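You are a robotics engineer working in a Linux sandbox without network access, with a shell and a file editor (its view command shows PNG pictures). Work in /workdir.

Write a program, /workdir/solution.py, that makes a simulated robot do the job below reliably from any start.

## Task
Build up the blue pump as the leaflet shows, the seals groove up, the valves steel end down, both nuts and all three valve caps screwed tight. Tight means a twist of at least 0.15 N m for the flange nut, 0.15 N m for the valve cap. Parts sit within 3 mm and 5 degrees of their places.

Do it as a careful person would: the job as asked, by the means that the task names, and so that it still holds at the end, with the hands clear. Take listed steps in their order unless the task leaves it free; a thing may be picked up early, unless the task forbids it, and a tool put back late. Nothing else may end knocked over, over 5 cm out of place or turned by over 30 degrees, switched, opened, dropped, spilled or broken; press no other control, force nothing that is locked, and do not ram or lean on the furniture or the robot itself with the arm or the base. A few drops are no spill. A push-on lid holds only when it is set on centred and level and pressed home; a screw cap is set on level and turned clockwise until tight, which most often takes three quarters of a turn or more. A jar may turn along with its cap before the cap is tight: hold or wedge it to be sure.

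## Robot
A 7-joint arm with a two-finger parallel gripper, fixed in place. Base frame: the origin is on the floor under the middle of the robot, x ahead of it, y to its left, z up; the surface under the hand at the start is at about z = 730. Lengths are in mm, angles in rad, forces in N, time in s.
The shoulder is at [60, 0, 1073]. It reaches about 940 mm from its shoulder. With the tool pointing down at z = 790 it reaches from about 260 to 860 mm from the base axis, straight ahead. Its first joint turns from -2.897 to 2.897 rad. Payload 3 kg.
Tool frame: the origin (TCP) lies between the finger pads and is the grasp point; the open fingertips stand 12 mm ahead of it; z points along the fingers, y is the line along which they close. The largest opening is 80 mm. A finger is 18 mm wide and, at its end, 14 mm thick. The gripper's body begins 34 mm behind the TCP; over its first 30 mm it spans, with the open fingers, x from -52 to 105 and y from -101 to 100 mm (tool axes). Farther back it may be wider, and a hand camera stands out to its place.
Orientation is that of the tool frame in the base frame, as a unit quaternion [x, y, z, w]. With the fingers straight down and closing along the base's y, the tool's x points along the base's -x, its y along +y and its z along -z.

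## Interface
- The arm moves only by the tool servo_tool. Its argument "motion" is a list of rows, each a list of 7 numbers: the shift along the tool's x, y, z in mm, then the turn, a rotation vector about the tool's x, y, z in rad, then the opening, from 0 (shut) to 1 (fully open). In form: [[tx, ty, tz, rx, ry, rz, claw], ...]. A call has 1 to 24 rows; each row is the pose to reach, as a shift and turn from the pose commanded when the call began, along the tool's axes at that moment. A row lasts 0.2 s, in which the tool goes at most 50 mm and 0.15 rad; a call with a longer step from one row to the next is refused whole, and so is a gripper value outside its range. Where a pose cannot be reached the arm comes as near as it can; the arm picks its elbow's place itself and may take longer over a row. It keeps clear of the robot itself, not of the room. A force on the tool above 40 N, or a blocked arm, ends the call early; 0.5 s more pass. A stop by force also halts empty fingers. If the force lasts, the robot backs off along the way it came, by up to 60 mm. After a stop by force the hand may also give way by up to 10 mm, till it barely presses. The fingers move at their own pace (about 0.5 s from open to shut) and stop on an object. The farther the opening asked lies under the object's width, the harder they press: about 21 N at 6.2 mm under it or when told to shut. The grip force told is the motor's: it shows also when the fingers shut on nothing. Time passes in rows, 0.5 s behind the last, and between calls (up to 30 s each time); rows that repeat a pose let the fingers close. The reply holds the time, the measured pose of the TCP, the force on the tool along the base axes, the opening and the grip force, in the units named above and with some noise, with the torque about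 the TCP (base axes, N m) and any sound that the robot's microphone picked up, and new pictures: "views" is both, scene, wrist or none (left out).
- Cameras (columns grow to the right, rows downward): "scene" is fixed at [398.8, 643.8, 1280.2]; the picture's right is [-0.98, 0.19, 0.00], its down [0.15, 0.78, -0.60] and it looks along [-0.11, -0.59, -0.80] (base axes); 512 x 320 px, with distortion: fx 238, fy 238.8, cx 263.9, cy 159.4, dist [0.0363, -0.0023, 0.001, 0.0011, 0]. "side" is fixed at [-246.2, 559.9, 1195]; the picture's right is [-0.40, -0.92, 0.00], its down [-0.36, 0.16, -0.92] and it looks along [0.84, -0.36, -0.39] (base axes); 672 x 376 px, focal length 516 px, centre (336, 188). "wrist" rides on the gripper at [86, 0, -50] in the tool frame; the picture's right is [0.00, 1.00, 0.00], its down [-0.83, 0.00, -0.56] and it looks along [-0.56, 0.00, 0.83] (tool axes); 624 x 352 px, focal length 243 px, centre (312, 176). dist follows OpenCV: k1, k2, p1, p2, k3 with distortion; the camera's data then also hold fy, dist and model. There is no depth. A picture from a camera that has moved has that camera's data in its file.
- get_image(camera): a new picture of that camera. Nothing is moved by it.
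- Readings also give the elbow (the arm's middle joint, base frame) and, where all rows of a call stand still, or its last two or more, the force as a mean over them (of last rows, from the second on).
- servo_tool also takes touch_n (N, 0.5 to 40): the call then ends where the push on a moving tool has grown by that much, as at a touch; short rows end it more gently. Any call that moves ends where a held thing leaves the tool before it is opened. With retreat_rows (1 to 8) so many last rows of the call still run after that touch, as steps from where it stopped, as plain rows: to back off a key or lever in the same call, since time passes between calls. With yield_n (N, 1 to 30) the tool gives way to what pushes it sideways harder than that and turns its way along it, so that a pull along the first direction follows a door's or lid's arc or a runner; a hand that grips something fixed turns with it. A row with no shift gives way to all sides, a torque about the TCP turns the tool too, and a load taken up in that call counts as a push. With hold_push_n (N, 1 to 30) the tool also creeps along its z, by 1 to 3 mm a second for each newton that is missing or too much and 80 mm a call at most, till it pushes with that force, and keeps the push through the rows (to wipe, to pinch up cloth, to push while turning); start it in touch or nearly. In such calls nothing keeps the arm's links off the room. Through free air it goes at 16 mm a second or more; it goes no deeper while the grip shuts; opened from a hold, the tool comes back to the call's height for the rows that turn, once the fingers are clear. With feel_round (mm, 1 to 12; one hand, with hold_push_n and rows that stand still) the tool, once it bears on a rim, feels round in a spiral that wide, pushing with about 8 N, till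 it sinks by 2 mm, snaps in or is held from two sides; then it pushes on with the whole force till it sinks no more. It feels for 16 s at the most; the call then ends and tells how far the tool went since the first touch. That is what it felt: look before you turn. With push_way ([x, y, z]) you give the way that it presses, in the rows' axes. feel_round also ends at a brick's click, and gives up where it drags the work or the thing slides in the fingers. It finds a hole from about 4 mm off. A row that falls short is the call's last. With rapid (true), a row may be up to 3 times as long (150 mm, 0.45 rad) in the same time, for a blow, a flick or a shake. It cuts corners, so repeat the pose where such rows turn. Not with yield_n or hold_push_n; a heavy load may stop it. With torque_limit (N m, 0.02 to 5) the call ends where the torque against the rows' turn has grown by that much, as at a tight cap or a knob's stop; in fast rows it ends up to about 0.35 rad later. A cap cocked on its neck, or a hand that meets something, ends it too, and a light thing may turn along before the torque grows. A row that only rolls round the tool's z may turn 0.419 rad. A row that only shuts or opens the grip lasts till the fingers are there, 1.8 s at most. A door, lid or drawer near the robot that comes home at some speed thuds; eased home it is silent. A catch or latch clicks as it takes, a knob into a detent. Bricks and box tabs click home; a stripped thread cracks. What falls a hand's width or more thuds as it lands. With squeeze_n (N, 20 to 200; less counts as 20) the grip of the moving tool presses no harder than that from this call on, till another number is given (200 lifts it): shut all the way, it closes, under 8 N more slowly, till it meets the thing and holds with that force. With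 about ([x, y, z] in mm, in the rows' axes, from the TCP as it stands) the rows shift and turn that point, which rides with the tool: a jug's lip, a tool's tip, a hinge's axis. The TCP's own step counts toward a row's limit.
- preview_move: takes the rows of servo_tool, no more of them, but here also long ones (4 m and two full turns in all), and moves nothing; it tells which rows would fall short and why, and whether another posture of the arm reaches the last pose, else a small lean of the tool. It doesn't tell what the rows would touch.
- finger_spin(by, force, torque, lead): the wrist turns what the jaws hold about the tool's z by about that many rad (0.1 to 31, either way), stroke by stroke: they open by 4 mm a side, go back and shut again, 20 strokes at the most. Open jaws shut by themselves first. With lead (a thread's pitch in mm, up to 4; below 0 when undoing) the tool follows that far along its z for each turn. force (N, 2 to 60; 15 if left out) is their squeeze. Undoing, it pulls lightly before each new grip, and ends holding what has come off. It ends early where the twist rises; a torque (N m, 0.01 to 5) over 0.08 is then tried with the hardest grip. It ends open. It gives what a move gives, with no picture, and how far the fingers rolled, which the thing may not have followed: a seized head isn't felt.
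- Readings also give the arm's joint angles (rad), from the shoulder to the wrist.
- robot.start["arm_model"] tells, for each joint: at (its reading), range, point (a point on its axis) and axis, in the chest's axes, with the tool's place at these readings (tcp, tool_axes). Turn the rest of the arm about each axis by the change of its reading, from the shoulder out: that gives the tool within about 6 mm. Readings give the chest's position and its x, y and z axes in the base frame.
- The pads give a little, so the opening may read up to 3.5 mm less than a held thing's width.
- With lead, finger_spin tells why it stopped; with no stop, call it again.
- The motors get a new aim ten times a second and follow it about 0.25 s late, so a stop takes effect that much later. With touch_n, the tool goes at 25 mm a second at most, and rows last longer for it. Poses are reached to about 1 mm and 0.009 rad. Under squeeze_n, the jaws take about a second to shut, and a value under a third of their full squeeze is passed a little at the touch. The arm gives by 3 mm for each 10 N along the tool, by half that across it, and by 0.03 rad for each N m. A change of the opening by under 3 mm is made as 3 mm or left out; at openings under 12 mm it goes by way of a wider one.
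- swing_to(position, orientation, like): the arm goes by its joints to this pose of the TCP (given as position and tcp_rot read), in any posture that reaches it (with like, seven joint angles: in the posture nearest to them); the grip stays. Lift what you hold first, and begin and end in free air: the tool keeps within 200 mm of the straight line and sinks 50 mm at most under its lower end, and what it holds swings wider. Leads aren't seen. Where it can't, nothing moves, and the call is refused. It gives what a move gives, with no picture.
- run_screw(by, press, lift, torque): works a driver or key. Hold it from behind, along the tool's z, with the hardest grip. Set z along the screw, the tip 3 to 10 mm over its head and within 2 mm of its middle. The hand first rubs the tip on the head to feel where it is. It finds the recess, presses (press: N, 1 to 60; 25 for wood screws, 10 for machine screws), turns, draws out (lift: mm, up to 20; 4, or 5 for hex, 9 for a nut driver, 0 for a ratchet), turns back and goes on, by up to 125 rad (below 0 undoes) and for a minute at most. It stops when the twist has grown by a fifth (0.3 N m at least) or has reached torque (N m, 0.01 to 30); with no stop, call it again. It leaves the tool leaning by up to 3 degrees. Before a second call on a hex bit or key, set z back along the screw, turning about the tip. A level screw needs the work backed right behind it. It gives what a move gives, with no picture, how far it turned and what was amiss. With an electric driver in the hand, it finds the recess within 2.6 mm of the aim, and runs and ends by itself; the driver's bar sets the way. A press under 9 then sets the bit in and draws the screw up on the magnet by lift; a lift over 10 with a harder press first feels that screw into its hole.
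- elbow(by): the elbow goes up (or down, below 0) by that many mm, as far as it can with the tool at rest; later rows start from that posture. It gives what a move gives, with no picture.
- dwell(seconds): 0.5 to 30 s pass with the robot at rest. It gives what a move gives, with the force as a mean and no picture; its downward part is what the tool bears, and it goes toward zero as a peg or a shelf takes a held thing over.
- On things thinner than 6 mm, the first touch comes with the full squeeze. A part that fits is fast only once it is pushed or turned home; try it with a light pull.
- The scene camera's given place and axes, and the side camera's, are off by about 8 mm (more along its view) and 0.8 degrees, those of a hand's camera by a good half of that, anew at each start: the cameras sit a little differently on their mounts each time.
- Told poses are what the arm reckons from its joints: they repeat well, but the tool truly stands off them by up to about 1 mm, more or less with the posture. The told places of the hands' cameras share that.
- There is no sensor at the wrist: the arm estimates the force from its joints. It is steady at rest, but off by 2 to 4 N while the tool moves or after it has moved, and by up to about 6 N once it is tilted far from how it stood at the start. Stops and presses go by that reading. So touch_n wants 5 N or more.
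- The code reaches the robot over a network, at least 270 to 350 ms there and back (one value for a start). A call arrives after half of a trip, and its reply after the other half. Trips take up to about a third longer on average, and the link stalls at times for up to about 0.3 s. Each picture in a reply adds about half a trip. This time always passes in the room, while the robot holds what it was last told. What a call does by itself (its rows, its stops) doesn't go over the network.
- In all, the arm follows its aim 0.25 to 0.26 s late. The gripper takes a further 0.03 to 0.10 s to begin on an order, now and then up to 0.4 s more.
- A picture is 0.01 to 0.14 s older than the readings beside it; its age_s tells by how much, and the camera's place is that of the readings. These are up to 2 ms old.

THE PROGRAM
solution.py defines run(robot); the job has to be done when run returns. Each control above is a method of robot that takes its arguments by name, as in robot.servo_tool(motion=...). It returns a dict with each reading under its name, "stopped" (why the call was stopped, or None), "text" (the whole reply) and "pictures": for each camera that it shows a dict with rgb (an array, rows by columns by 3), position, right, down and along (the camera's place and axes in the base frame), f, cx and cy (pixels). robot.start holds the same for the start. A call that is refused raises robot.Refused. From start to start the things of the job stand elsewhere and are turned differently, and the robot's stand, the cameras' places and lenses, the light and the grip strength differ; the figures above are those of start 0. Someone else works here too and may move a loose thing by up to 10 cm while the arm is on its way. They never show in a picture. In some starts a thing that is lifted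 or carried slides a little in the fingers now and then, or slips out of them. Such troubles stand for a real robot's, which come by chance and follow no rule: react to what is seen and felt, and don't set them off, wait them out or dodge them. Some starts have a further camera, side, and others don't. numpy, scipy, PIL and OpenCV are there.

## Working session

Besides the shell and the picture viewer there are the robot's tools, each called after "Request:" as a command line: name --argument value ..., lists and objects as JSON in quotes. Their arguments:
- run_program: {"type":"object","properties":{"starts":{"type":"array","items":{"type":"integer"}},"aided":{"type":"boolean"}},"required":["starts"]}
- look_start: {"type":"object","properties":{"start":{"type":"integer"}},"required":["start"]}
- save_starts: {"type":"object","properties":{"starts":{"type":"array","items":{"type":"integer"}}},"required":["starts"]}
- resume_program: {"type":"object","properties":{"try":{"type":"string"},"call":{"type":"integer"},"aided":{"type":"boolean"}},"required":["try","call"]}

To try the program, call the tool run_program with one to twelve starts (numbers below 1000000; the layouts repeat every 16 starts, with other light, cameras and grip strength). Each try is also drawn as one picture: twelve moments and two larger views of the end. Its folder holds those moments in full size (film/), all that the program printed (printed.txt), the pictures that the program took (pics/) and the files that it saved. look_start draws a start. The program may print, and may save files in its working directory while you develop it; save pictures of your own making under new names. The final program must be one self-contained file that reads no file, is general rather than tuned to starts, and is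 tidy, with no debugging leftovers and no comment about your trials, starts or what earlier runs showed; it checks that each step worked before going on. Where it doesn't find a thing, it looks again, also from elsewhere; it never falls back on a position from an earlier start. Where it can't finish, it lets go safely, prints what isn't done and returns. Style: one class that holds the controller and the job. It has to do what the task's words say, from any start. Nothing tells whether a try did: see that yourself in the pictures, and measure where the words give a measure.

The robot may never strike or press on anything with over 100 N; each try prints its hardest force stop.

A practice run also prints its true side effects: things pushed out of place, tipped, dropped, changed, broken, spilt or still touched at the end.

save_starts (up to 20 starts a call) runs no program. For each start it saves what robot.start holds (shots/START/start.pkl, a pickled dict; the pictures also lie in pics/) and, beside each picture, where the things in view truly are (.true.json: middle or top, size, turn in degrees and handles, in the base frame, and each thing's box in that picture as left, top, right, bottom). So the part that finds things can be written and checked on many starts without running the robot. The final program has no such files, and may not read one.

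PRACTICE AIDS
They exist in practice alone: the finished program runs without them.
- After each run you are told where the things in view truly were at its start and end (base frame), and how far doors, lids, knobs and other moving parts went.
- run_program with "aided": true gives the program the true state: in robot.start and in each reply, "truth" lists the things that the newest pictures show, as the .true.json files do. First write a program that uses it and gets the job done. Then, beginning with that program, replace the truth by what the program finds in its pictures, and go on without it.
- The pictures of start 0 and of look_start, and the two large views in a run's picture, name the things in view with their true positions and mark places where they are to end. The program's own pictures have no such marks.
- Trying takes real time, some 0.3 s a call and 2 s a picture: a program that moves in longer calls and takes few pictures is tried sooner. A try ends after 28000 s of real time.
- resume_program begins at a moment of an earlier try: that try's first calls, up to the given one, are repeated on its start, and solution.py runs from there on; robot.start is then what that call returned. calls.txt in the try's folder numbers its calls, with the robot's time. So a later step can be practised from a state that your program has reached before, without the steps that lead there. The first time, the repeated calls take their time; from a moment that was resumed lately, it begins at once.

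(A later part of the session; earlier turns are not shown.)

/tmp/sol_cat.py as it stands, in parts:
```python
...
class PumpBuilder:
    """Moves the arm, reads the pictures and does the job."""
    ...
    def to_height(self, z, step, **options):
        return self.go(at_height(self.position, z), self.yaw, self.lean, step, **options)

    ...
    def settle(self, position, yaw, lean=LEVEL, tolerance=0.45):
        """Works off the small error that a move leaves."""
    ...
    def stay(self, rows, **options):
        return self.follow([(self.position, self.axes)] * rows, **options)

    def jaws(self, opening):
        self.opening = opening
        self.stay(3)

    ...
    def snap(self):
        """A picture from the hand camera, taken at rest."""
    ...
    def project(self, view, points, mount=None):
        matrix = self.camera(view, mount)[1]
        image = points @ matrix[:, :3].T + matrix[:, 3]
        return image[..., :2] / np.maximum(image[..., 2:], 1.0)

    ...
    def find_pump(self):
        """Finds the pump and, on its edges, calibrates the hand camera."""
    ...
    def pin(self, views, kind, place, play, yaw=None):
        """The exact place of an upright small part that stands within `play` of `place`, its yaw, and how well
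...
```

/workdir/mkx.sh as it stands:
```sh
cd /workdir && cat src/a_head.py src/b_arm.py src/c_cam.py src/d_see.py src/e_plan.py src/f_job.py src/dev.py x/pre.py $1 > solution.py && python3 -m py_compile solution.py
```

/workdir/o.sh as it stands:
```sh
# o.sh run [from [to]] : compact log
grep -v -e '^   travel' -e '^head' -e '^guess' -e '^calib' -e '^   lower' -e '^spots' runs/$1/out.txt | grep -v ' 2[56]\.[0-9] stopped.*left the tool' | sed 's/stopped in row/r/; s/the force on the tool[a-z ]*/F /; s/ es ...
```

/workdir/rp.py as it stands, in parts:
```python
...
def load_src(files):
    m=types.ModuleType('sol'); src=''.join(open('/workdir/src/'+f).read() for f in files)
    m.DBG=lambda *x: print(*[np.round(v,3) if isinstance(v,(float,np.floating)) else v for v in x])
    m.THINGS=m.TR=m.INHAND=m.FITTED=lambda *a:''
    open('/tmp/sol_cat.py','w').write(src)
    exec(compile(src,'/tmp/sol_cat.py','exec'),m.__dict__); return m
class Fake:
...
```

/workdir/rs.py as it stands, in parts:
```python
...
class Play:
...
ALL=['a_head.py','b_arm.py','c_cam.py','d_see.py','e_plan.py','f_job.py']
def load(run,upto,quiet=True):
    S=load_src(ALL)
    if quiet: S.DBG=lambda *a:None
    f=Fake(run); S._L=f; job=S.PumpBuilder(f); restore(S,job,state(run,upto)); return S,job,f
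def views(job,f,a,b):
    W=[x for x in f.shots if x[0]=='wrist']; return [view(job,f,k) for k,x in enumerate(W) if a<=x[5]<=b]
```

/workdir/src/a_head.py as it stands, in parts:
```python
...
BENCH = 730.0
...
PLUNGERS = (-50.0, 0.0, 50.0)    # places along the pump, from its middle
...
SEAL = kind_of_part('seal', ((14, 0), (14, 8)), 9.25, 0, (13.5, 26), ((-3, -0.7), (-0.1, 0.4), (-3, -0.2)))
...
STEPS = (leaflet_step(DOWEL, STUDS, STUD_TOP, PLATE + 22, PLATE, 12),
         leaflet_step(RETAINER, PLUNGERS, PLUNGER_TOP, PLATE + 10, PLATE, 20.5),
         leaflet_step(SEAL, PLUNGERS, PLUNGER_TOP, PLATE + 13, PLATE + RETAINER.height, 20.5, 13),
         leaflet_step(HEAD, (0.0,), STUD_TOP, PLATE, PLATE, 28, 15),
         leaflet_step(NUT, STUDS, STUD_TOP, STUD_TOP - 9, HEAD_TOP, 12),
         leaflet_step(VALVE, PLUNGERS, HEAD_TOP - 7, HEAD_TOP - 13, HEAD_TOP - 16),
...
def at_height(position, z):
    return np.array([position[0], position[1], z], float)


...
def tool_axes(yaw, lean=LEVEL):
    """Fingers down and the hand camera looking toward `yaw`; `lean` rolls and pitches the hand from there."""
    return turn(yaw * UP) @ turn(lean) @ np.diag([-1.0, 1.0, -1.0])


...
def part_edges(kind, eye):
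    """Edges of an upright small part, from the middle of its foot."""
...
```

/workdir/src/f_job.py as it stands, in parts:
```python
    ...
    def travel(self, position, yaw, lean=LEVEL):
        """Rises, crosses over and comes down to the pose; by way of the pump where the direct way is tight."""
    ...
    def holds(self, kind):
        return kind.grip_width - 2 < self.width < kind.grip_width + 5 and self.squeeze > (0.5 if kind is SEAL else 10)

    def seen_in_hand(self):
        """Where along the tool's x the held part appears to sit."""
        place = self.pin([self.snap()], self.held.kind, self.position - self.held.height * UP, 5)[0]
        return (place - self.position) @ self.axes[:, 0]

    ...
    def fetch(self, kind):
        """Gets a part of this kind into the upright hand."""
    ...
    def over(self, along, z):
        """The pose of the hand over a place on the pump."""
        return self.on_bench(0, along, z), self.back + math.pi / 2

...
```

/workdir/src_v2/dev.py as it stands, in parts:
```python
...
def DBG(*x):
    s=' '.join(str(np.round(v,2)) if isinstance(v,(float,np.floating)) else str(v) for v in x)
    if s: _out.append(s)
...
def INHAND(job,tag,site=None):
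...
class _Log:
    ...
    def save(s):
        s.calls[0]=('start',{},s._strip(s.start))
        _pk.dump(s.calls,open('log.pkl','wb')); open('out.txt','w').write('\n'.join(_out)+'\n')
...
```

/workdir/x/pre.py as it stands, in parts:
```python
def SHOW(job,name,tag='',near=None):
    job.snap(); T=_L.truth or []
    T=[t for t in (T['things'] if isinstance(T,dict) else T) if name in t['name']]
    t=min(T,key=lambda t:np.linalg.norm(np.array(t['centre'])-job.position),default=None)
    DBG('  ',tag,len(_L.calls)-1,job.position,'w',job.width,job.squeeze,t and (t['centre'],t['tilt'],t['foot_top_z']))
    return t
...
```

```bash
cd /workdir; for r in 28 29 2; do echo == $r; sh o.sh 041_start$r | awk '/TRIAL/{f=1} f{print}' | grep -v '!! tilted' | head -75; done
```

```text
== 28
TRIAL A 0 fresh seen -0.39 zero-site [0. 0. 0.]
 off [-0.3 -0.41 2.3 ] foot 822.2
 released 107 [434.9 335.8 849.3] w 39.3 0.1 ([435, 337, 821], 16, [813, 829])
 press -2.0
 pressed 117 [435. 335.6 826.4] w 20.2 0.0 ([435, 336, 808], 0, [804, 812])
 lifted 125 [434.9 335.8 839.9] w 27.5 7.3 ([435, 336, 830], 0, [826, 834])
TRIAL A -1.5 seen -0.15 zero-site [-0.22 -0.06 0. ]
 off [-1.49 0.35 2.7 ] foot 821.8
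 released 136 [433.4 336.5 850.3] w 38.4 0.1 ([433, 337, 821], 28, [809, 833])
 press 14.6
 pressed 145 [434.6 334.7 848.2] w 20.6 0.1 ([434, 337, 821], 23, [810, 832])
 hard -1.9 [-1.9 -3.4 13.3]
 pressed hard 150 [435. 335.1 841.2] w 20.6 0.0 ([435, 336, 808], 0, [804, 812])
 lifted 158 [435. 335.6 838.8] w 27.5 6.9 ([435, 336, 829], 0, [825, 833])
TRIAL A 1.5 seen -0.36 zero-site [ 0.06 0.09 -0. ]
 off [2.13 0.31 3.49] foot 821.0
 released 169 [436. 333.7 849.5] w 38.4 0.0 ([436, 334, 821], 30, [809, 833])
 press 14.7
 pressed 177 [434.7 335.9 848.1] w 20.6 0.0 ([436, 335, 821], 25, [809, 832])
 !! 179 [434.7, 335, 823.6] 20.6 r 9: F 40 N (the 
 hard -2.0 [-2. -2.1 13.3]
 pressed hard 183 [434.1 335.1 841.9] w 20.6 0.0 ([435, 336, 808], 0, [804, 812])
 lifted 195 [434.4 336.2 839.5] w 27.7 4.8 ([434, 337, 831], 1, [827, 835])
TRIAL A -2.3 seen 0.04 zero-site [ 0.13 -0.13 0. ]
 off [-2.14 0.41 2.39] foot 822.1
 released 206 [433.4 336.6 848. ] w 38.8 0.0 ([433, 337, 821], 30, [808, 834])
 press 14.6
 pressed 214 [434.4 335.1 847.5] w 20.7 0.0 ([434, 337, 820], 27, [808, 833])
 hard 14.3 [ 2.3 -1.9 7. ]
 pressed hard 218 [434.7 335.4 844.3] w 20.7 0.1 ([434, 337, 820], 22, [809, 831])
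 squeezed 226 [434.7 336.2 830.2] w 28.1 6.4 ([434, 337, 820], 21, [810, 831])
 squeezed 233 [434.2 335.6 829.5] w 28.1 6.3 ([434, 337, 821], 19, [811, 831])
 centred 236 [435.2 335.7 846.2] w 42.0 0.1 ([434, 337, 821], 19, [811, 831])
 press -0.8
 pressed again 243 [434.6 335. 831.9] w 21.1 0.1 ([435, 336, 808], 0, [804, 812])
 lifted 258 [434.6 335.5 839.1] w 27.7 6.8 ([434, 336, 830], 0, [826, 834])
TRIAL A 2.3 seen -0.84 zero-site [0.13 0.16 0. ]
 off [1.91 0.21 2.8 ] foot 821.7
 released 266 [436.2 333.4 848.9] w 38.8 0.1 ([436, 334, 821], 31, [808, 834])
 press 14.9
 pressed 278 [434.7 335.1 847.9] w 20.7 0.1 ([436, 334, 821], 27, [809, 833])
 hard 14.2 [-2. -0.7 6.2]
 pressed hard 282 [434.7 334.8 844.3] w 20.7 0.0 ([436, 335, 820], 22, [809, 831])
 squeezed 288 [434.7 335.2 829.6] w 28.1 6.3 ([436, 335, 821], 20, [810, 831])
 squeezed 295 [435.3 334.8 829.8] w 27.9 7.0 ([435, 335, 821], 18, [811, 831])
 centred 298 [434.7 335.2 845.5] w 41.8 0.0 ([435, 335, 821], 18, [811, 831])
 press -0.8
 pressed again 305 [434.5 335.1 832.4] w 20.9 0.1 ([435, 336, 808], 0, [804, 812])
 lifted 320 [435.4 335.3 839.5] w 27.7 6.8 ([436, 335, 830], 0, [826, 834])
TRIAL B -1.0 seen -0.04 zero-site [-0.22 -0.06 0. ]
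 off [-1.06 -0.51 2.6 ] foot 821.9
 released 333 [434. 336.9 849.5] w 38.8 0.1 ([435, 336, 818], 8, [811, 825])
 press -0.7
 pressed 340 [434.8 335.6 831.9] w 20.7 0.0 ([435, 336, 808], 0, [804, 812])
 lifted 353 [434.6 335.3 839.7] w 27.7 7.6 ([435, 336, 831], 0, [827, 835])
TRIAL B 1.0 seen 0.14 zero-site [-0.15 0.58 0. ]
 off [ 0.64 -0.64 3.2 ] foot 821.3
 released 365 [435.6 335. 848.2] w 38.8 0.0 ([435, 336, 808], 0, [804, 812])
 press -0.7
 pressed 374 [434.2 335.5 831.8] w 20.7 0.1 ([435, 336, 808], 0, [804, 812])
 lifted 383 [435.1 336.2 839.9] w 27.7 5.1 ([435, 336, 830], 0, [826, 834])
TRIAL B -1.6 seen -0.45 zero-site [-0.08 -0.2 -0. ]
 off [-1.7 0.28 2.9 ] foot 821.6
 released 393 [434.3 336.8 849.7] w 38.8 0.0 ([434, 337, 821], 23, [810, 832])
 press 14.5
 pressed 400 [434.8 335.4 847.6] w 20.7 0.0 ([434, 337, 821], 23, [810, 832])
 hard -2.0 [-2.9 -1.6 14.8]
 pressed hard 405 [434.8 335.3 840.8] w 20.7 0.1 ([435, 336, 808], 0, [804, 812])
 lifted 417 [435.9 335.6 838.8] w 27.7 7.0 ([436, 336, 830], 0, [826, 834])
TRIAL B 1.6 seen 0.65 zero-site [-0.15 0.01 0. ]
 off [1.63 0.07 3.4 ] foot 821.1
 released 430 [436. 334.2 848.9] w 38.8 0.1 ([436, 335, 821], 24, [809, 832])
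 press 14.4
 pressed 437 [435.7 335.5 847.7] w 20.7 0.1 ([436, 335, 821], 24, [809, 832])
 hard -1.7 [-1.9 -2.6 10.4]
== 29
TRIAL A 0 fresh seen -2.09 zero-site [0. 0. 0.]
 off [-0.35 -0.27 3. ] foot 821.5
 released 144 [365. 406. 849.2] w 38.9 0.1 ([364, 407, 819], 10, [812, 827])
 press -0.9
 pressed 152 [365.4 406. 832.6] w 20.0 0.1 ([364, 407, 808], 0, [804, 812])
 lifted 161 [365.4 405.8 839.8] w 27.5 10.6 ([364, 407, 831], 1, [826, 835])
TRIAL A -1.5 seen 0.65 zero-site [-0.05 0.02 0. ]
 off [-1.12 0.15 2.8 ] foot 821.7
 released 168 [364.4 406.3 848.2] w 38.6 0.1 ([364, 407, 821], 18, [811, 831])
 press -1.1
 pressed 175 [366.3 405.8 831.4] w 20.5 0.0 ([364, 407, 808], 0, [804, 812])
 lifted 192 [365.7 405.6 839.3] w 27.3 9.0 ([365, 406, 830], 0, [825, 834])
TRIAL A 1.5 seen 1.26 zero-site [-0.12 -0.05 -0. ]
 off [1.76 0.35 2.8 ] foot 821.7
 released 203 [366.1 404.4 850.1] w 39.4 0.1 ([366, 405, 821], 28, [808, 833])
 press 14.8
 pressed 210 [365.5 405.7 847.6] w 20.5 0.1 ([365, 406, 821], 24, [809, 832])
 hard 9.7 [-0.2 -1.8 5.6]
 pressed hard 215 [365.1 408.8 844.2] w 20.5 0.1 ([364, 407, 808], 0, [804, 812])
 lifted 225 [365.2 405.7 839.3] w 27.5 9.6 ([364, 407, 830], 0, [826, 834])
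TRIAL A -2.3 seen -0.03 zero-site [ 0.02 -0.05 -0. ]
 off [-2.69 0.43 3.29] foot 821.2
 released 236 [363.2 407.4 849.2] w 38.6 0.2 ([362, 409, 821], 29, [809, 834])
 press 15.4
 pressed 244 [365.2 406. 848.7] w 20.5 0.1 ([363, 408, 821], 28, [808, 833])
 hard 13.2 [ 2.4 -2.3 4.7]
 pressed hard 249 [365.4 406. 844.4] w 20.5 0.0 ([363, 407, 820], 19, [810, 829])
 squeezed 256 [365.5 406.1 829.6] w 27.5 9.5 ([363, 407, 820], 17, [812, 829])
 squeezed 264 [364.5 405.4 829.5] w 27.8 9.4 ([364, 407, 820], 16, [812, 829])
 centred 267 [365.6 405.8 845.6] w 41.9 0.1 ([364, 407, 820], 16, [812, 829])
 press -0.9
 pressed again 278 [365.6 406.3 831.3] w 20.8 0.0 ([364, 407, 808], 0, [804, 812])
 lifted 293 [365.1 405.9 840. ] w 27.5 5.6 ([364, 407, 830], 1, [826, 834])
TRIAL A 2.3 seen -0.45 zero-site [-0.12 -0.19 -0. ]
 off [ 2.32 -0.22 2.61] foot 821.9
 released 303 [367.1 404.3 850. ] w 38.6 0.1 ([368, 406, 821], 34, [809, 833])
 press 14.9
 pressed 314 [365.8 405.8 848.4] w 20.2 0.0 ([368, 406, 821], 40, [808, 833])
 hard 14.8 [-0.2 -1.2 7.7]
 pressed hard 318 [365.7 405.7 843.4] w 20.2 0.0 ([368, 406, 820], 42, [807, 834])
 squeezed 324 [365.3 405.7 829.5] w 27.5 8.9 ([368, 406, 821], 42, [807, 834])
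 squeezed 331 [365.1 405.5 829.9] w 25.4 0.0 ([372, 408, 818], 63, [801, 835])
 centred 334 [365.1 405.3 846. ] w 41.6 0.0 ([372, 408, 818], 63, [801, 835])
 press 10.1
 pressed again 341 [365.7 406.4 843.4] w 20.5 0.1 ([373, 414, 817], 58, [801, 833])
things dow(319,363) val(503,150) sea(99,403) val(491,222) dow(544,311) cap(588,198) ret(259,471) nut(538,98) val(552,232) ret(320,675) cap(417,476) ca
pick 369 seal [ 99.13 403.32] yaw 2.71 [0. 0. 0.] 12
 refind seal [-0.65 0.17] str 0.84 share 0.84 true [97, 404, 734] yaw -40.0 tilt 0 z [730, 738]
 down [-0.18 0.51 0.4 ] 
 shut [0.22 0.21 0.3 ] 25.4 2.6 
 inhand shut #383 w 25.4 f 2.6 tool [-1.69 0.43 8.8 ] tilt 2 yaw -40.0
TRIAL B -1.0 fresh seen -5.49 zero-site [0. 0. 0.]
 off [-1.33 0.01 2.6 ] foot 821.9
 released 400 [364. 406.2 849.6] w 39.4 0.1 ([364, 409, 829], 21, [820, 838])
 press 10.2
 pressed 412 [367.5 407.5 843.5] w 20.5 0.2 ([358, 401, 820], 64, [804, 837])
 hard 10.9 [ 2.1 -2.3 4.3]
 pressed hard 416 [367.5 407.3 844.9] w 20.5 0.0 ([360, 402, 819], 53, [803, 835])
 squeezed 426 [365.6 404.1 828.7] w 26.7 2.8 ([360, 403, 820], 54, [804, 836])
 squeezed 438 [362.8 405.6 827.9] w 26.7 3.4 ([361, 403, 821], 51, [806, 835])
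 centred 441 [365.1 405. 845.6] w 41.9 0.1 ([360, 403, 820], 52, [804, 835])
 press 4.3
 pressed again 450 [365.2 405.9 837.5] w 20.8 0.0 ([359, 401, 819], 60, [801, 836])
things dow(545,311) cap(588,198) val(491,222) val(552,232) nut(539,98) sea(414,577) val(502,150) sea(288,480) dow(320,363) cap(347,148) nut(598,368) r
pick 478 seal [413.67 577.03] yaw 1.13 [0. 0. 0.] 12
 refind seal [0.17 0.55] str 0.8 share 0.93 true [412, 578, 734] yaw 106.0 tilt 0 z [730, 738]
 down [ 0.16 0.42 -0.5 ] 
 shut [-0.14 -0.08 0. ] 26.2 2.1 
 inhand shut #495 w 26.2 f 2.1 tool [1.15 1.29 9.51] tilt 0 yaw 99.0
TRIAL B 1.0 fresh seen -1.16 zero-site [0. 0. 0.]
 off [1.36 0.16 2.8 ] foot 821.7
 released 510 [366.1 404.7 849.3] w 39.2 0.1 ([360, 400, 818], 62, [799, 837])
 press 4.8
 pressed 518 [364.7 405.8 838.4] w 20.0 0.1 ([359, 401, 828], 63, [809, 846])
 hard 3.2 [-4.3 -7.8 36.7]
== 2
TRIAL A 0 fresh seen -0.5 zero-site [0. 0. 0.]
 off [ 0.14 -0.15 3. ] foot 821.5
 released 112 [ 441. -469.6 849.8] w 38.9 0.0 ([442, -471, 808], 0, [804, 812])
 press -0.1
 pressed 121 [ 441.2 -470.3 832. ] w 20.0 0.2 ([442, -471, 808], 0, [804, 812])
 lifted 132 [ 441.8 -470.4 839.6] w 27.4 10.0 ([442, -470, 830], 1, [826, 834])
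TRIAL A -1.5 seen -0.48 zero-site [ 0.21 0.06 -0. ]
 off [-1.62 -0.63 2.7 ] foot 821.8
 released 143 [ 442.9 -469. 849.5] w 38.5 0.0 ([443, -469, 821], 27, [808, 834])
 press 15.5
 pressed 150 [ 441.2 -470.2 848.4] w 20.4 0.1 ([443, -469, 821], 25, [809, 832])
 hard 14.1 [-3.6 -1.1 4.9]
 pressed hard 154 [ 441.6 -470.6 844.1] w 20.4 0.0 ([442, -470, 820], 17, [810, 829])
 squeezed 160 [ 441.8 -469.9 829.8] w 27.8 10.5 ([442, -470, 820], 15, [811, 829])
 squeezed 168 [ 441.3 -470.1 829.9] w 27.8 9.5 ([442, -470, 820], 14, [811, 829])
 centred 171 [ 441.1 -469.8 845.8] w 41.8 0.0 ([442, -470, 820], 14, [811, 829])
 press 0.1
 pressed again 178 [ 441.9 -470. 831.6] w 20.7 0.0 ([442, -470, 808], 0, [804, 812])
 lifted 192 [ 441.5 -470.2 840.3] w 27.8 7.1 ([441, -471, 830], 1, [826, 835])
TRIAL A 1.5 seen 0.15 zero-site [-0.07 -0.22 0. ]
 off [ 1.63 -0.07 3.6 ] foot 820.9
 released 201 [ 440.8 -471. 850.8] w 38.5 0.2 ([440, -472, 821], 29, [808, 833])
 press 15.4
 pressed 211 [ 442.3 -470.5 848.4] w 20.7 0.0 ([441, -472, 820], 27, [808, 833])
 hard 14.2 [-1.9 1. 6.1]
 pressed hard 215 [ 441.6 -470.2 844.6] w 20.7 0.1 ([441, -471, 820], 20, [810, 830])
 squeezed 225 [ 440.8 -470.1 829.9] w 27.8 9.7 ([441, -471, 820], 18, [811, 830])
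 squeezed 233 [ 441.7 -470.5 829.7] w 27.8 10.7 ([441, -471, 820], 16, [811, 830])
 centred 236 [ 441.3 -469.5 845.2] w 41.8 0.1 ([441, -471, 820], 16, [811, 830])
 press 0.0
 pressed again 248 [ 442.3 -470. 831.7] w 20.7 0.1 ([442, -470, 808], 0, [804, 812])
 lifted 261 [ 442.1 -469.5 840.2] w 27.8 6.3 ([442, -470, 830], 0, [826, 834])
TRIAL A -2.3 seen -0.73 zero-site [0.14 0.13 0. ]
 off [-2.55 -0.42 3.3 ] foot 821.2
 released 270 [ 443.2 -468.4 850.1] w 38.5 0.1 ([443, -469, 821], 30, [808, 834])
 press 15.1
 pressed 277 [ 441.3 -469.5 848.6] w 20.7 0.0 ([443, -469, 821], 26, [808, 833])
 hard 13.7 [-2.5 -0.9 7.7]
 pressed hard 281 [ 441.8 -470.2 844.4] w 20.7 0.1 ([443, -470, 820], 19, [810, 830])
 squeezed 287 [ 441.9 -469.9 829.1] w 27.8 10.0 ([442, -470, 820], 19, [810, 830])
 squeezed 296 [ 441.2 -469.7 829.4] w 27.8 9.5 ([442, -470, 821], 18, [811, 830])
 centred 299 [ 441.2 -469.9 846. ] w 41.4 0.1 ([442, -470, 821], 18, [811, 830])
 press -0.5
 pressed again 306 [ 441.2 -469.9 832. ] w 20.7 0.0 ([442, -470, 808], 0, [804, 812])
 lifted 314 [ 441.3 -470.2 839.5] w 27.8 7.5 ([442, -470, 831], 0, [827, 835])
TRIAL A 2.3 seen 0.24 zero-site [ 0.14 0.14 -0. ]
 off [2.69 0.01 2.7 ] foot 821.8
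 released 325 [ 439.8 -471.7 848.3] w 38.9 0.1 ([440, -472, 821], 31, [807, 834])
 press 15.6
 pressed 334 [ 441.9 -470. 848.6] w 20.7 0.1 ([441, -472, 820], 27, [808, 833])
 hard 14.6 [-2.3 0.2 6.1]
 pressed hard 338 [ 441.6 -470.3 844.1] w 20.7 0.0 ([441, -472, 820], 26, [809, 832])
 squeezed 344 [ 440.4 -470.5 829.7] w 27.8 9.9 ([441, -472, 821], 26, [809, 833])
 squeezed 356 [ 441. -471.2 830.1] w 27.8 11.2 ([440, -471, 821], 26, [809, 833])
 centred 359 [ 441.4 -470.2 846.7] w 41.8 0.1 ([440, -471, 821], 26, [809, 833])
 press 14.8
 pressed again 370 [ 441.6 -469.9 847.9] w 20.7 0.1 ([441, -472, 821], 25, [809, 832])
 lifted 383 [ 441.7 -469.6 839.5] w 27.8 6.4 ([440, -472, 830], 24, [818, 841])
aside 384 [ 208.27 -464.72 730. ] -0.44 12
 inhand aside #388 w 27.8 f 6.6 tool [ 2.73 -0.25 9.8 ] tilt 24 yaw 5.0
pick 394 seal [ 208.5 -464.8] yaw -0.44 [0. 0. 0.] 12
 refind seal [-2.45 1.32] str 0.82 share 0.91 true [206, -464, 734] yaw -1.0 tilt 0 z [730, 738]
 down [-0.45 -0.42 0.3 ] 
 shut [-0.35 0.28 0. ] 25.9 1.9 
 inhand shut #412 w 25.9 f 1.9 tool [-1.09 0.75 8.5 ] tilt 1 yaw -1.0
TRIAL B -1.0 fresh seen -3.73 zero-site [0. 0. 0.]
 off [-0.84 0.25 3.9 ] foot 820.6
 released 430 [ 442.3 -469.4 849.6] w 39.2 0.2 ([444, -470, 821], 27, [809, 834])
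 press 15.4
 pressed 437 [ 441.6 -469.5 848.5] w 20.0 0.0 ([443, -470, 821], 20, [810, 831])
 hard -1.5 [-3.3 2.1 12.7]
 pressed hard 441 [ 441.4 -469.8 840.7] w 20.0 0.1 ([442, -470, 808], 0, [804, 812])
 lifted 450 [ 441.3 -470.2 839.9] w 27.4 9.6 ([442, -470, 831], 0, [827, 835])
TRIAL B 1.0 seen 0.16 zero-site [-0. 0.14 0. ]
 off [ 1.68 -0.17 2.61] foot 821.9
```

```bash
cd /workdir && python3 st.py 025 026 | tail -8; cat rp.py | head -60; cat crops.py
```

```text
026_start31 head hover 470 w 0.0 slide [-68.81  84.53 154.09] tilt 0 85
dowel 19 mean [-0.44 -0.01  8.06] sd [0.76 0.49 0.41] max|x| 1.68  refind min str/share [0.63 0.66] err mean/max 0.9 1.83
retainer 26 mean [-0.42 -0.04  8.96] sd [0.96 0.36 0.49] max|x| 2.02  refind min str/share [0.47 0.37] err mean/max 0.95 1.87
seal 28 mean [-3.4  -2.91 13.54] sd [14.03 16.14 21.67] max|x| 76.22  refind min str/share [0.58 0.54] err mean/max 0.82 1.95
head 7 mean [-10.6   12.16  38.38] sd [23.55 29.77 53.89] max|x| 68.26  refind min str/share [1.   0.59] err mean/max 0.81 1.62
nut 12 mean [-0.23 -0.02  9.81] sd [0.63 0.41 0.35] max|x| 1.19  refind min str/share [0.74 0.72] err mean/max 0.93 1.6
valve 18 mean [-0.61  0.13 15.13] sd [0.54 0.33 0.52] max|x| 1.64  refind min str/share [0.55 0.62] err mean/max 0.97 1.75
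cap 16 mean [18.39  4.65 30.36] sd [24.59 17.82 36.17] max|x| 55.22  refind min str/share [0.73 0.7 ] err mean/max 1.02 3.04
"""offline replay helpers"""
import pickle, glob, os, sys, numpy as np, cv2, types
from PIL import Image
np.set_printoptions(precision=3,suppress=True,linewidth=200)
def load_src(files):
    m=types.ModuleType('sol'); src=''.join(open('/workdir/src/'+f).read() for f in files)
    m.DBG=lambda *x: print(*[np.round(v,3) if isinstance(v,(float,np.floating)) else v for v in x])
    m.THINGS=m.TR=m.INHAND=m.FITTED=lambda *a:''
    open('/tmp/sol_cat.py','w').write(src)
    exec(compile(src,'/tmp/sol_cat.py','exec'),m.__dict__); return m
class Fake:
    Refused=Exception
    def __init__(s,run):
        s.calls=pickle.load(open(run+'/log.pkl','rb')); s.start=s.calls[0][2]
        files=sorted(f for f in glob.glob(run+'/pics/*.png') if not os.path.basename(f).startswith('000_'))
        s.shots=[]; k=0; last=s.start
        for i,(name,kw,r) in enumerate(s.calls[1:],1):
            if 'position' in r: last=r
            for c,p in (r.get('pictures') or {}).items():
                f=files[k]; k+=1; assert c in f,(c,f)
                s.shots.append((c,f,p,last,r,i))
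    def get_image(s,camera):
        c,f,p,last,r,i=s.cur
        p=dict(p); p['rgb']=np.array(Image.open(f).convert('RGB'))
        return {'pictures':{c:p}}
def view(job,fake,k):
    sh=[x for x in fake.shots if x[0]=='wrist'][k]
    fake.cur=sh; job.note(sh[3]); v=job.snap(); v.file=sh[1]; v.truth=sh[4].get('truth'); v.call=sh[5]; v.tcp=job.position.copy(); v.width=job.width
    return v
def nviews(fake): return len([x for x in fake.shots if x[0]=='wrist'])
"""crops.py run call1 call2 ... -> v/a.png (centre crops of wrist pictures taken at those call numbers)"""
from rp import *
f=Fake(sys.argv[1]); ims=[]
for c in sys.argv[2:]:
    sh=min([x for x in f.shots if x[0]=='wrist'],key=lambda x:abs(x[5]-int(c)))
    im=Image.open(sh[1]).convert('RGB').crop((212,120,412,300)).resize((400,360),Image.LANCZOS)
    im=(255*(np.array(im)/255.)**0.7).astype(np.uint8); cv2.putText(im,str(sh[5]),(4,16),0,.6,(255,255,0),1); ims.append(im)
while len(ims)%4: ims.append(0*ims[0])
Image.fromarray(np.vstack([np.hstack(ims[i:i+4]) for i in range(0,len(ims),4)])).save('v/a.png')
```

```bash
cd /workdir && cat > t26.py <<'E'
from rs import *
import re
ims=[]
for run,calls in (('runs/041_start29',None),('runs/041_start2',None)):
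    out=open(run+'/out.txt').read()
    S=load_src(ALL); S.DBG=lambda *a:None
    f=Fake(run); S._L=f; job=S.PumpBuilder(f)
    m=re.findall(r'calib \[(.*?)\] \S+ \[(.*?)\]',out)[-1]
    # calibrate again for full precision
    pl=Play(run,10**9); S._L=pl; j2=S.PumpBuilder(pl); j2.find_pump(); job.mount=j2.mount; job.pump=j2.pump; job.back=j2.back
    picks=[(int(a),np.array(b.split(),float)) for a,b in re.findall(r'pick (\d+) seal \[(.*?)\]',out)]
    for c,p in picks[:2]:
        V=views(job,f,c,c+25)
        v=V[0]; place,_,st,sh=job.pin([v],S.SEAL,np.array([*p,730.]),5)
        for v,pl in ((V[0],place),(V[1],None)):
            if pl is None: pl=job.pin([v],S.SEAL,np.array([*v.tcp[:2],730.]),5)[0]
            job.position=v.tcp
            ax=S.tool_axes(0); 
            e=S.part_edges(S.SEAL,v.eye-pl); px=job.project(v,pl+e[:,:3]); c0=job.project(v,pl+4*S.UP).astype(int)
            R=52; K=4
            im=cv2.resize(v.rgb[c0[1]-R:c0[1]+R,c0[0]-R:c0[0]+R],None,fx=K,fy=K,interpolation=cv2.INTER_CUBIC)
            im=(255*(im/255.)**0.5).astype(np.uint8)
            for q in px: cv2.circle(im,tuple(np.round((q-c0+R+.5)*K-.5).astype(int)),1,(255,0,0),-1)
            ims.append(im); print(run,v.call,pl-place,v.tcp-pl)
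Image.fromarray(np.vstack([np.hstack(ims[i:i+4]) for i in range(0,len(ims),4)])).save('v/a.png')
E
python3 t26.py
```

```text
runs/041_start29 87 [0. 0. 0.] [-2.112  3.487 63.6  ]
runs/041_start29 91 [ 338.843 -232.777    0.   ] [ -4.855  -5.036 200.1  ]
runs/041_start29 117 [0. 0. 0.] [-0.961  0.064 62.8  ]
runs/041_start29 128 [0.14 1.65 0.  ] [-0.401 -1.985 13.2  ]
runs/041_start2 88 [0. 0. 0.] [ 0.221 -0.441 63.7  ]
runs/041_start2 99 [ 1.099 -0.653  0.   ] [-0.978  0.213 13.9  ]
runs/041_start2 397 [0. 0. 0.] [ 2.047 -1.522 63.5  ]
runs/041_start2 411 [ 2.265 -0.542  0.   ] [-2.618  0.819 13.5  ]
```

View /workdir/v/a.png

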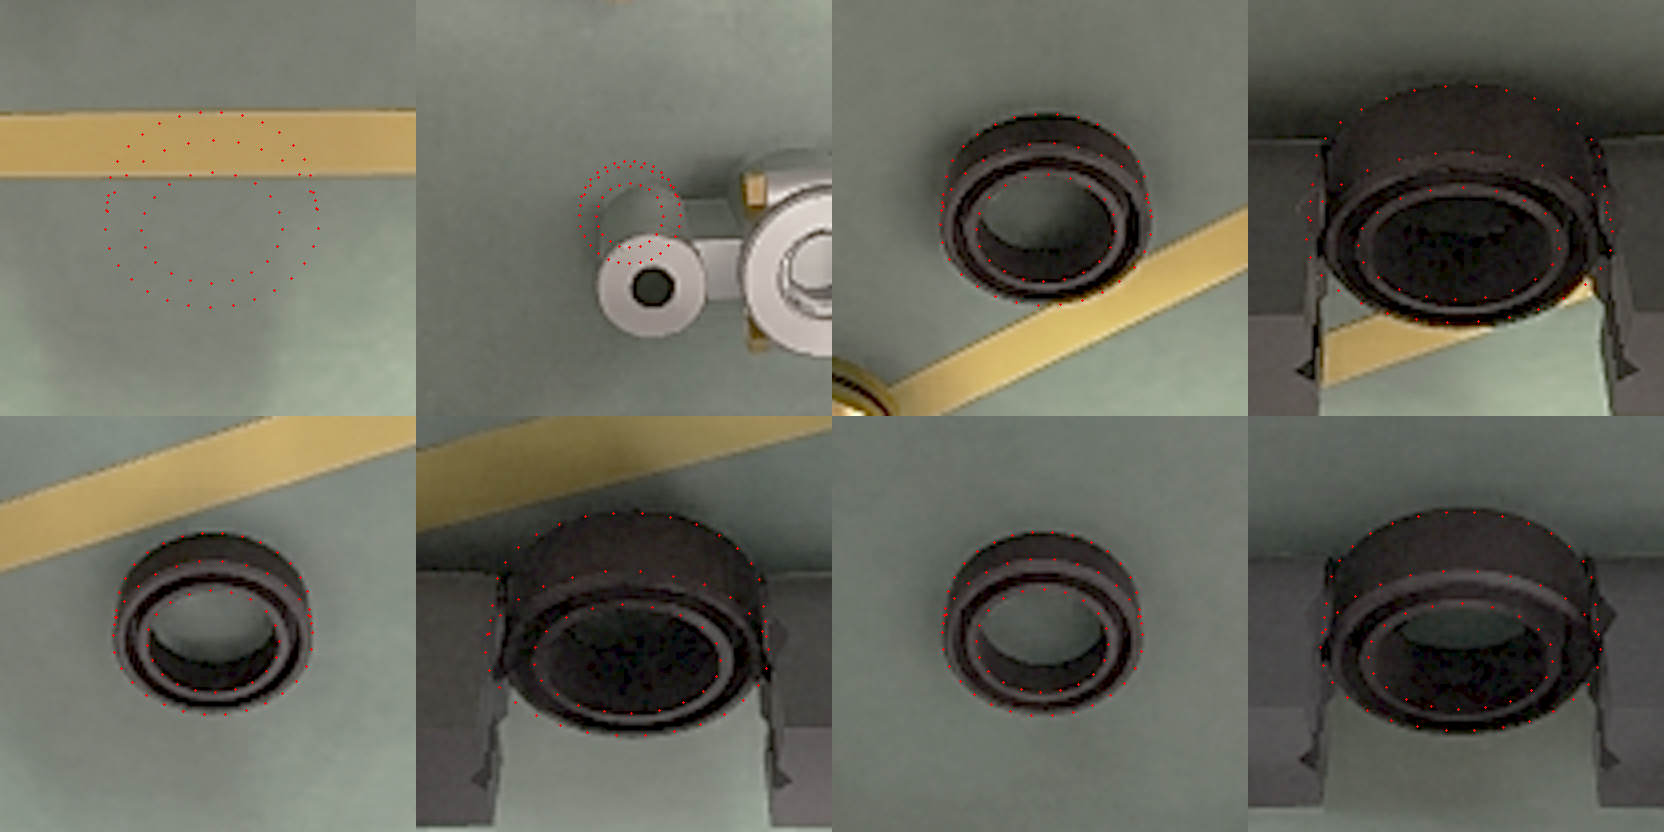

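```bash
cd /workdir && cat > t27.py <<'E'
import pickle,glob,sys
for r in sorted(sum([glob.glob(f'runs/{p}*') for p in sys.argv[1:]],[])):
    C=pickle.load(open(r+'/log.pkl','rb'))
    for i,(n,kw,rep) in enumerate(C):
        m=kw.get('motion')
        if m and 25<m[-1][6]*80<29 and rep['position'][2]<750 and C[i-1][1].get('motion') and C[i-1][1]['motion'][-1][6]*80>29:
            print(r[5:],i,[(round(c[1]['motion'][-1][6]*80,1),c[2]['gripper_width'],c[2]['grasp_force']) for c in C[i-1:i+6] if c[1].get('motion')][:5])
E
python3 t27.py 023 025 026 041 | cut -c1-170 | awk 'NR%2'; grep -n "SEAL" src_v1/*.py | head -20
```

```text
025_start10 218 [(30.0, 30.0, 0.0), (26.0, 25.9, 0.1), (26.0, 26.3, 1.5), (26.0, 26.3, 1.4), (26.0, 26.3, 1.0)]
025_start10 288 [(30.0, 29.6, 0.2), (26.0, 26.0, 1.4), (26.0, 26.0, 2.2), (26.0, 26.0, 1.2), (26.0, 26.0, 1.9)]
025_start14 241 [(30.0, 30.4, 0.0), (26.0, 26.1, 0.4), (26.0, 26.4, 1.3), (26.0, 26.4, 1.1), (26.0, 26.4, 0.4)]
025_start2 241 [(30.0, 30.0, 0.0), (26.0, 25.2, 2.4), (26.0, 25.2, 2.3), (26.0, 25.2, 2.3), (26.0, 25.2, 2.1)]
025_start2 296 [(30.0, 29.6, 0.1), (26.0, 26.3, 2.2), (26.0, 26.3, 1.7), (26.0, 26.3, 1.5), (26.0, 26.3, 1.4)]
025_start4 231 [(30.0, 30.4, 0.0), (26.0, 26.1, 0.1), (26.0, 26.6, 1.8), (26.0, 26.0, 1.6), (26.0, 25.9, 1.3)]
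026_start25 265 [(30.0, 30.0, 0.0), (26.0, 24.3, 4.6), (26.0, 26.2, 1.8), (26.0, 26.2, 1.1), (26.0, 26.2, 1.4)]
026_start25 333 [(30.0, 30.0, 0.1), (26.0, 26.6, 1.5), (26.0, 26.6, 1.3), (26.0, 26.6, 1.2), (26.0, 26.6, 0.8)]
026_start28 301 [(30.0, 30.3, 0.1), (26.0, 21.4, 12.3), (26.0, 26.4, 6.1), (26.0, 26.0, 0.1), (26.0, 26.0, 0.1)]
026_start28 404 [(30.0, 30.4, 0.1), (26.0, 25.7, 2.5), (26.0, 25.5, 2.5), (26.0, 25.5, 2.3), (26.0, 25.5, 2.3)]
026_start28 519 [(30.0, 30.3, 0.2), (26.0, 25.7, 1.9), (26.0, 25.5, 2.1), (26.0, 25.5, 2.6), (26.0, 25.5, 2.2)]
026_start29 325 [(30.0, 30.2, 0.1), (26.0, 25.4, 2.6), (26.0, 25.4, 2.2), (26.0, 25.4, 2.4), (26.0, 25.4, 2.6)]
026_start29 412 [(30.0, 30.5, 0.0), (26.0, 25.7, 0.0), (26.0, 26.2, 1.7), (26.0, 26.2, 1.7), (26.0, 26.2, 1.1)]
026_start31 355 [(30.0, 29.7, 0.2), (26.0, 26.1, 1.6), (26.0, 26.1, 1.6), (26.0, 26.1, 1.5), (26.0, 26.1, 1.3)]
026_start31 424 [(30.0, 30.4, 0.0), (26.0, 26.4, 0.2), (26.0, 26.7, 1.4), (26.0, 26.1, 1.2), (26.0, 26.1, 2.0)]
041_start2 409 [(30.0, 29.6, 0.1), (26.0, 25.9, 0.9), (26.0, 25.9, 1.9), (26.0, 25.9, 1.9), (26.0, 25.9, 1.1)]
041_start29 126 [(30.0, 30.0, 0.0), (26.0, 25.1, 3.3), (26.0, 25.1, 1.9), (26.0, 25.1, 2.7), (26.0, 25.1, 2.5)]
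041_start29 492 [(30.0, 30.0, 0.1), (26.0, 26.2, 0.0), (26.0, 26.2, 2.1), (26.0, 26.2, 1.2), (26.0, 26.2, 1.1)]
041_start29 611 [(30.0, 30.0, 0.1), (26.0, 26.2, 2.0), (26.0, 26.2, 0.9), (26.0, 26.2, 1.2), (26.0, 26.2, 1.5)]
src_v1/a_head.py:38:SEAL = kind_of_part('seal', ((14, 0), (14, 8)), 9.25, 0, (13.5, 26), ((-3, -0.7), (-0.1, 0.4), (-3, -0.2)))
src_v1/d_see.py:178:                   for kind in (DOWEL, RETAINER, SEAL, NUT, VALVE, CAP, JET)] if views else []
src_v1/f_job.py:53:        for opening in (30, 26, 26) if kind is SEAL else (kind.grip_width + 6, 0):
src_v1/f_job.py:55:            self.stay(5 if kind is SEAL else 2)
src_v1/f_job.py:58:        return kind.grip_width - 2 < self.width < kind.grip_width + 5 and self.squeeze > (0.5 if kind is SEAL else 10)
src_v1/f_job.py:175:            if self.held.kind is not SEAL and self.position[2] > before - 12:
src_v1/f_job.py:225:        return self.press(along, PLATE + RETAINER.height + SEAL.height, 20.5, 13)
src_v1/f_job.py:266:                                  (SEAL, PLUNGERS, self.fit_seal), (HEAD, (0,), self.fit_head),
```

```bash
cd /workdir && cat > x/seal2.py <<'E'
def DEV(job):
    step=STEPS[2]
    for along in PLUNGERS:
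        job.to_do=[(s,a) for s in STEPS[1:] for a in s.places]
        o={-50:27.4,0:27.0,50:26.6}[along]
        def shut_on(kind):
            if kind is not SEAL: return PumpBuilder.shut_on(job,kind)
            DBG('   before',job.seen0())
            job.opening=o
            for k in range(3):
                job.stay(2); DBG('   jaws',o,job.width,job.squeeze)
            DBG('   after',job.seen0())
            return True
        def seen0():
            p,_,s,sh=job.pin([job.snap()],SEAL,at_height(job.position,BENCH),5); job.last=(p-job.position)@job.axes
            return np.array([*job.last[:2],s,sh])
        job.seen0=seen0; job.shut_on=shut_on; job.holds=lambda kind: kind is SEAL or PumpBuilder.holds(job,kind)
        job.fetch(SEAL)
        h=job.held.height
        job.travel(*job.over(along, step.rim+h+25))
        DBG(INHAND(job,'hover',1),'seen',job.seen_in_hand())
        site,yaw=job.over(along,step.rim+h+0.8)
        job.to_height(site[2]+2,5)
        job.settle(site,yaw,tolerance=0.25)
        DBG('   off',(job.position-site)@job.axes)
        job.jaws(39); job.held=None
        DBG('   off',(job.position-site)@job.axes)
        job.to_height(step.rim+h+14,6)
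        t=SHOW(job,'cup seal','released')
E
sh mkx.sh x/seal2.py
```

```text
(no output)
```

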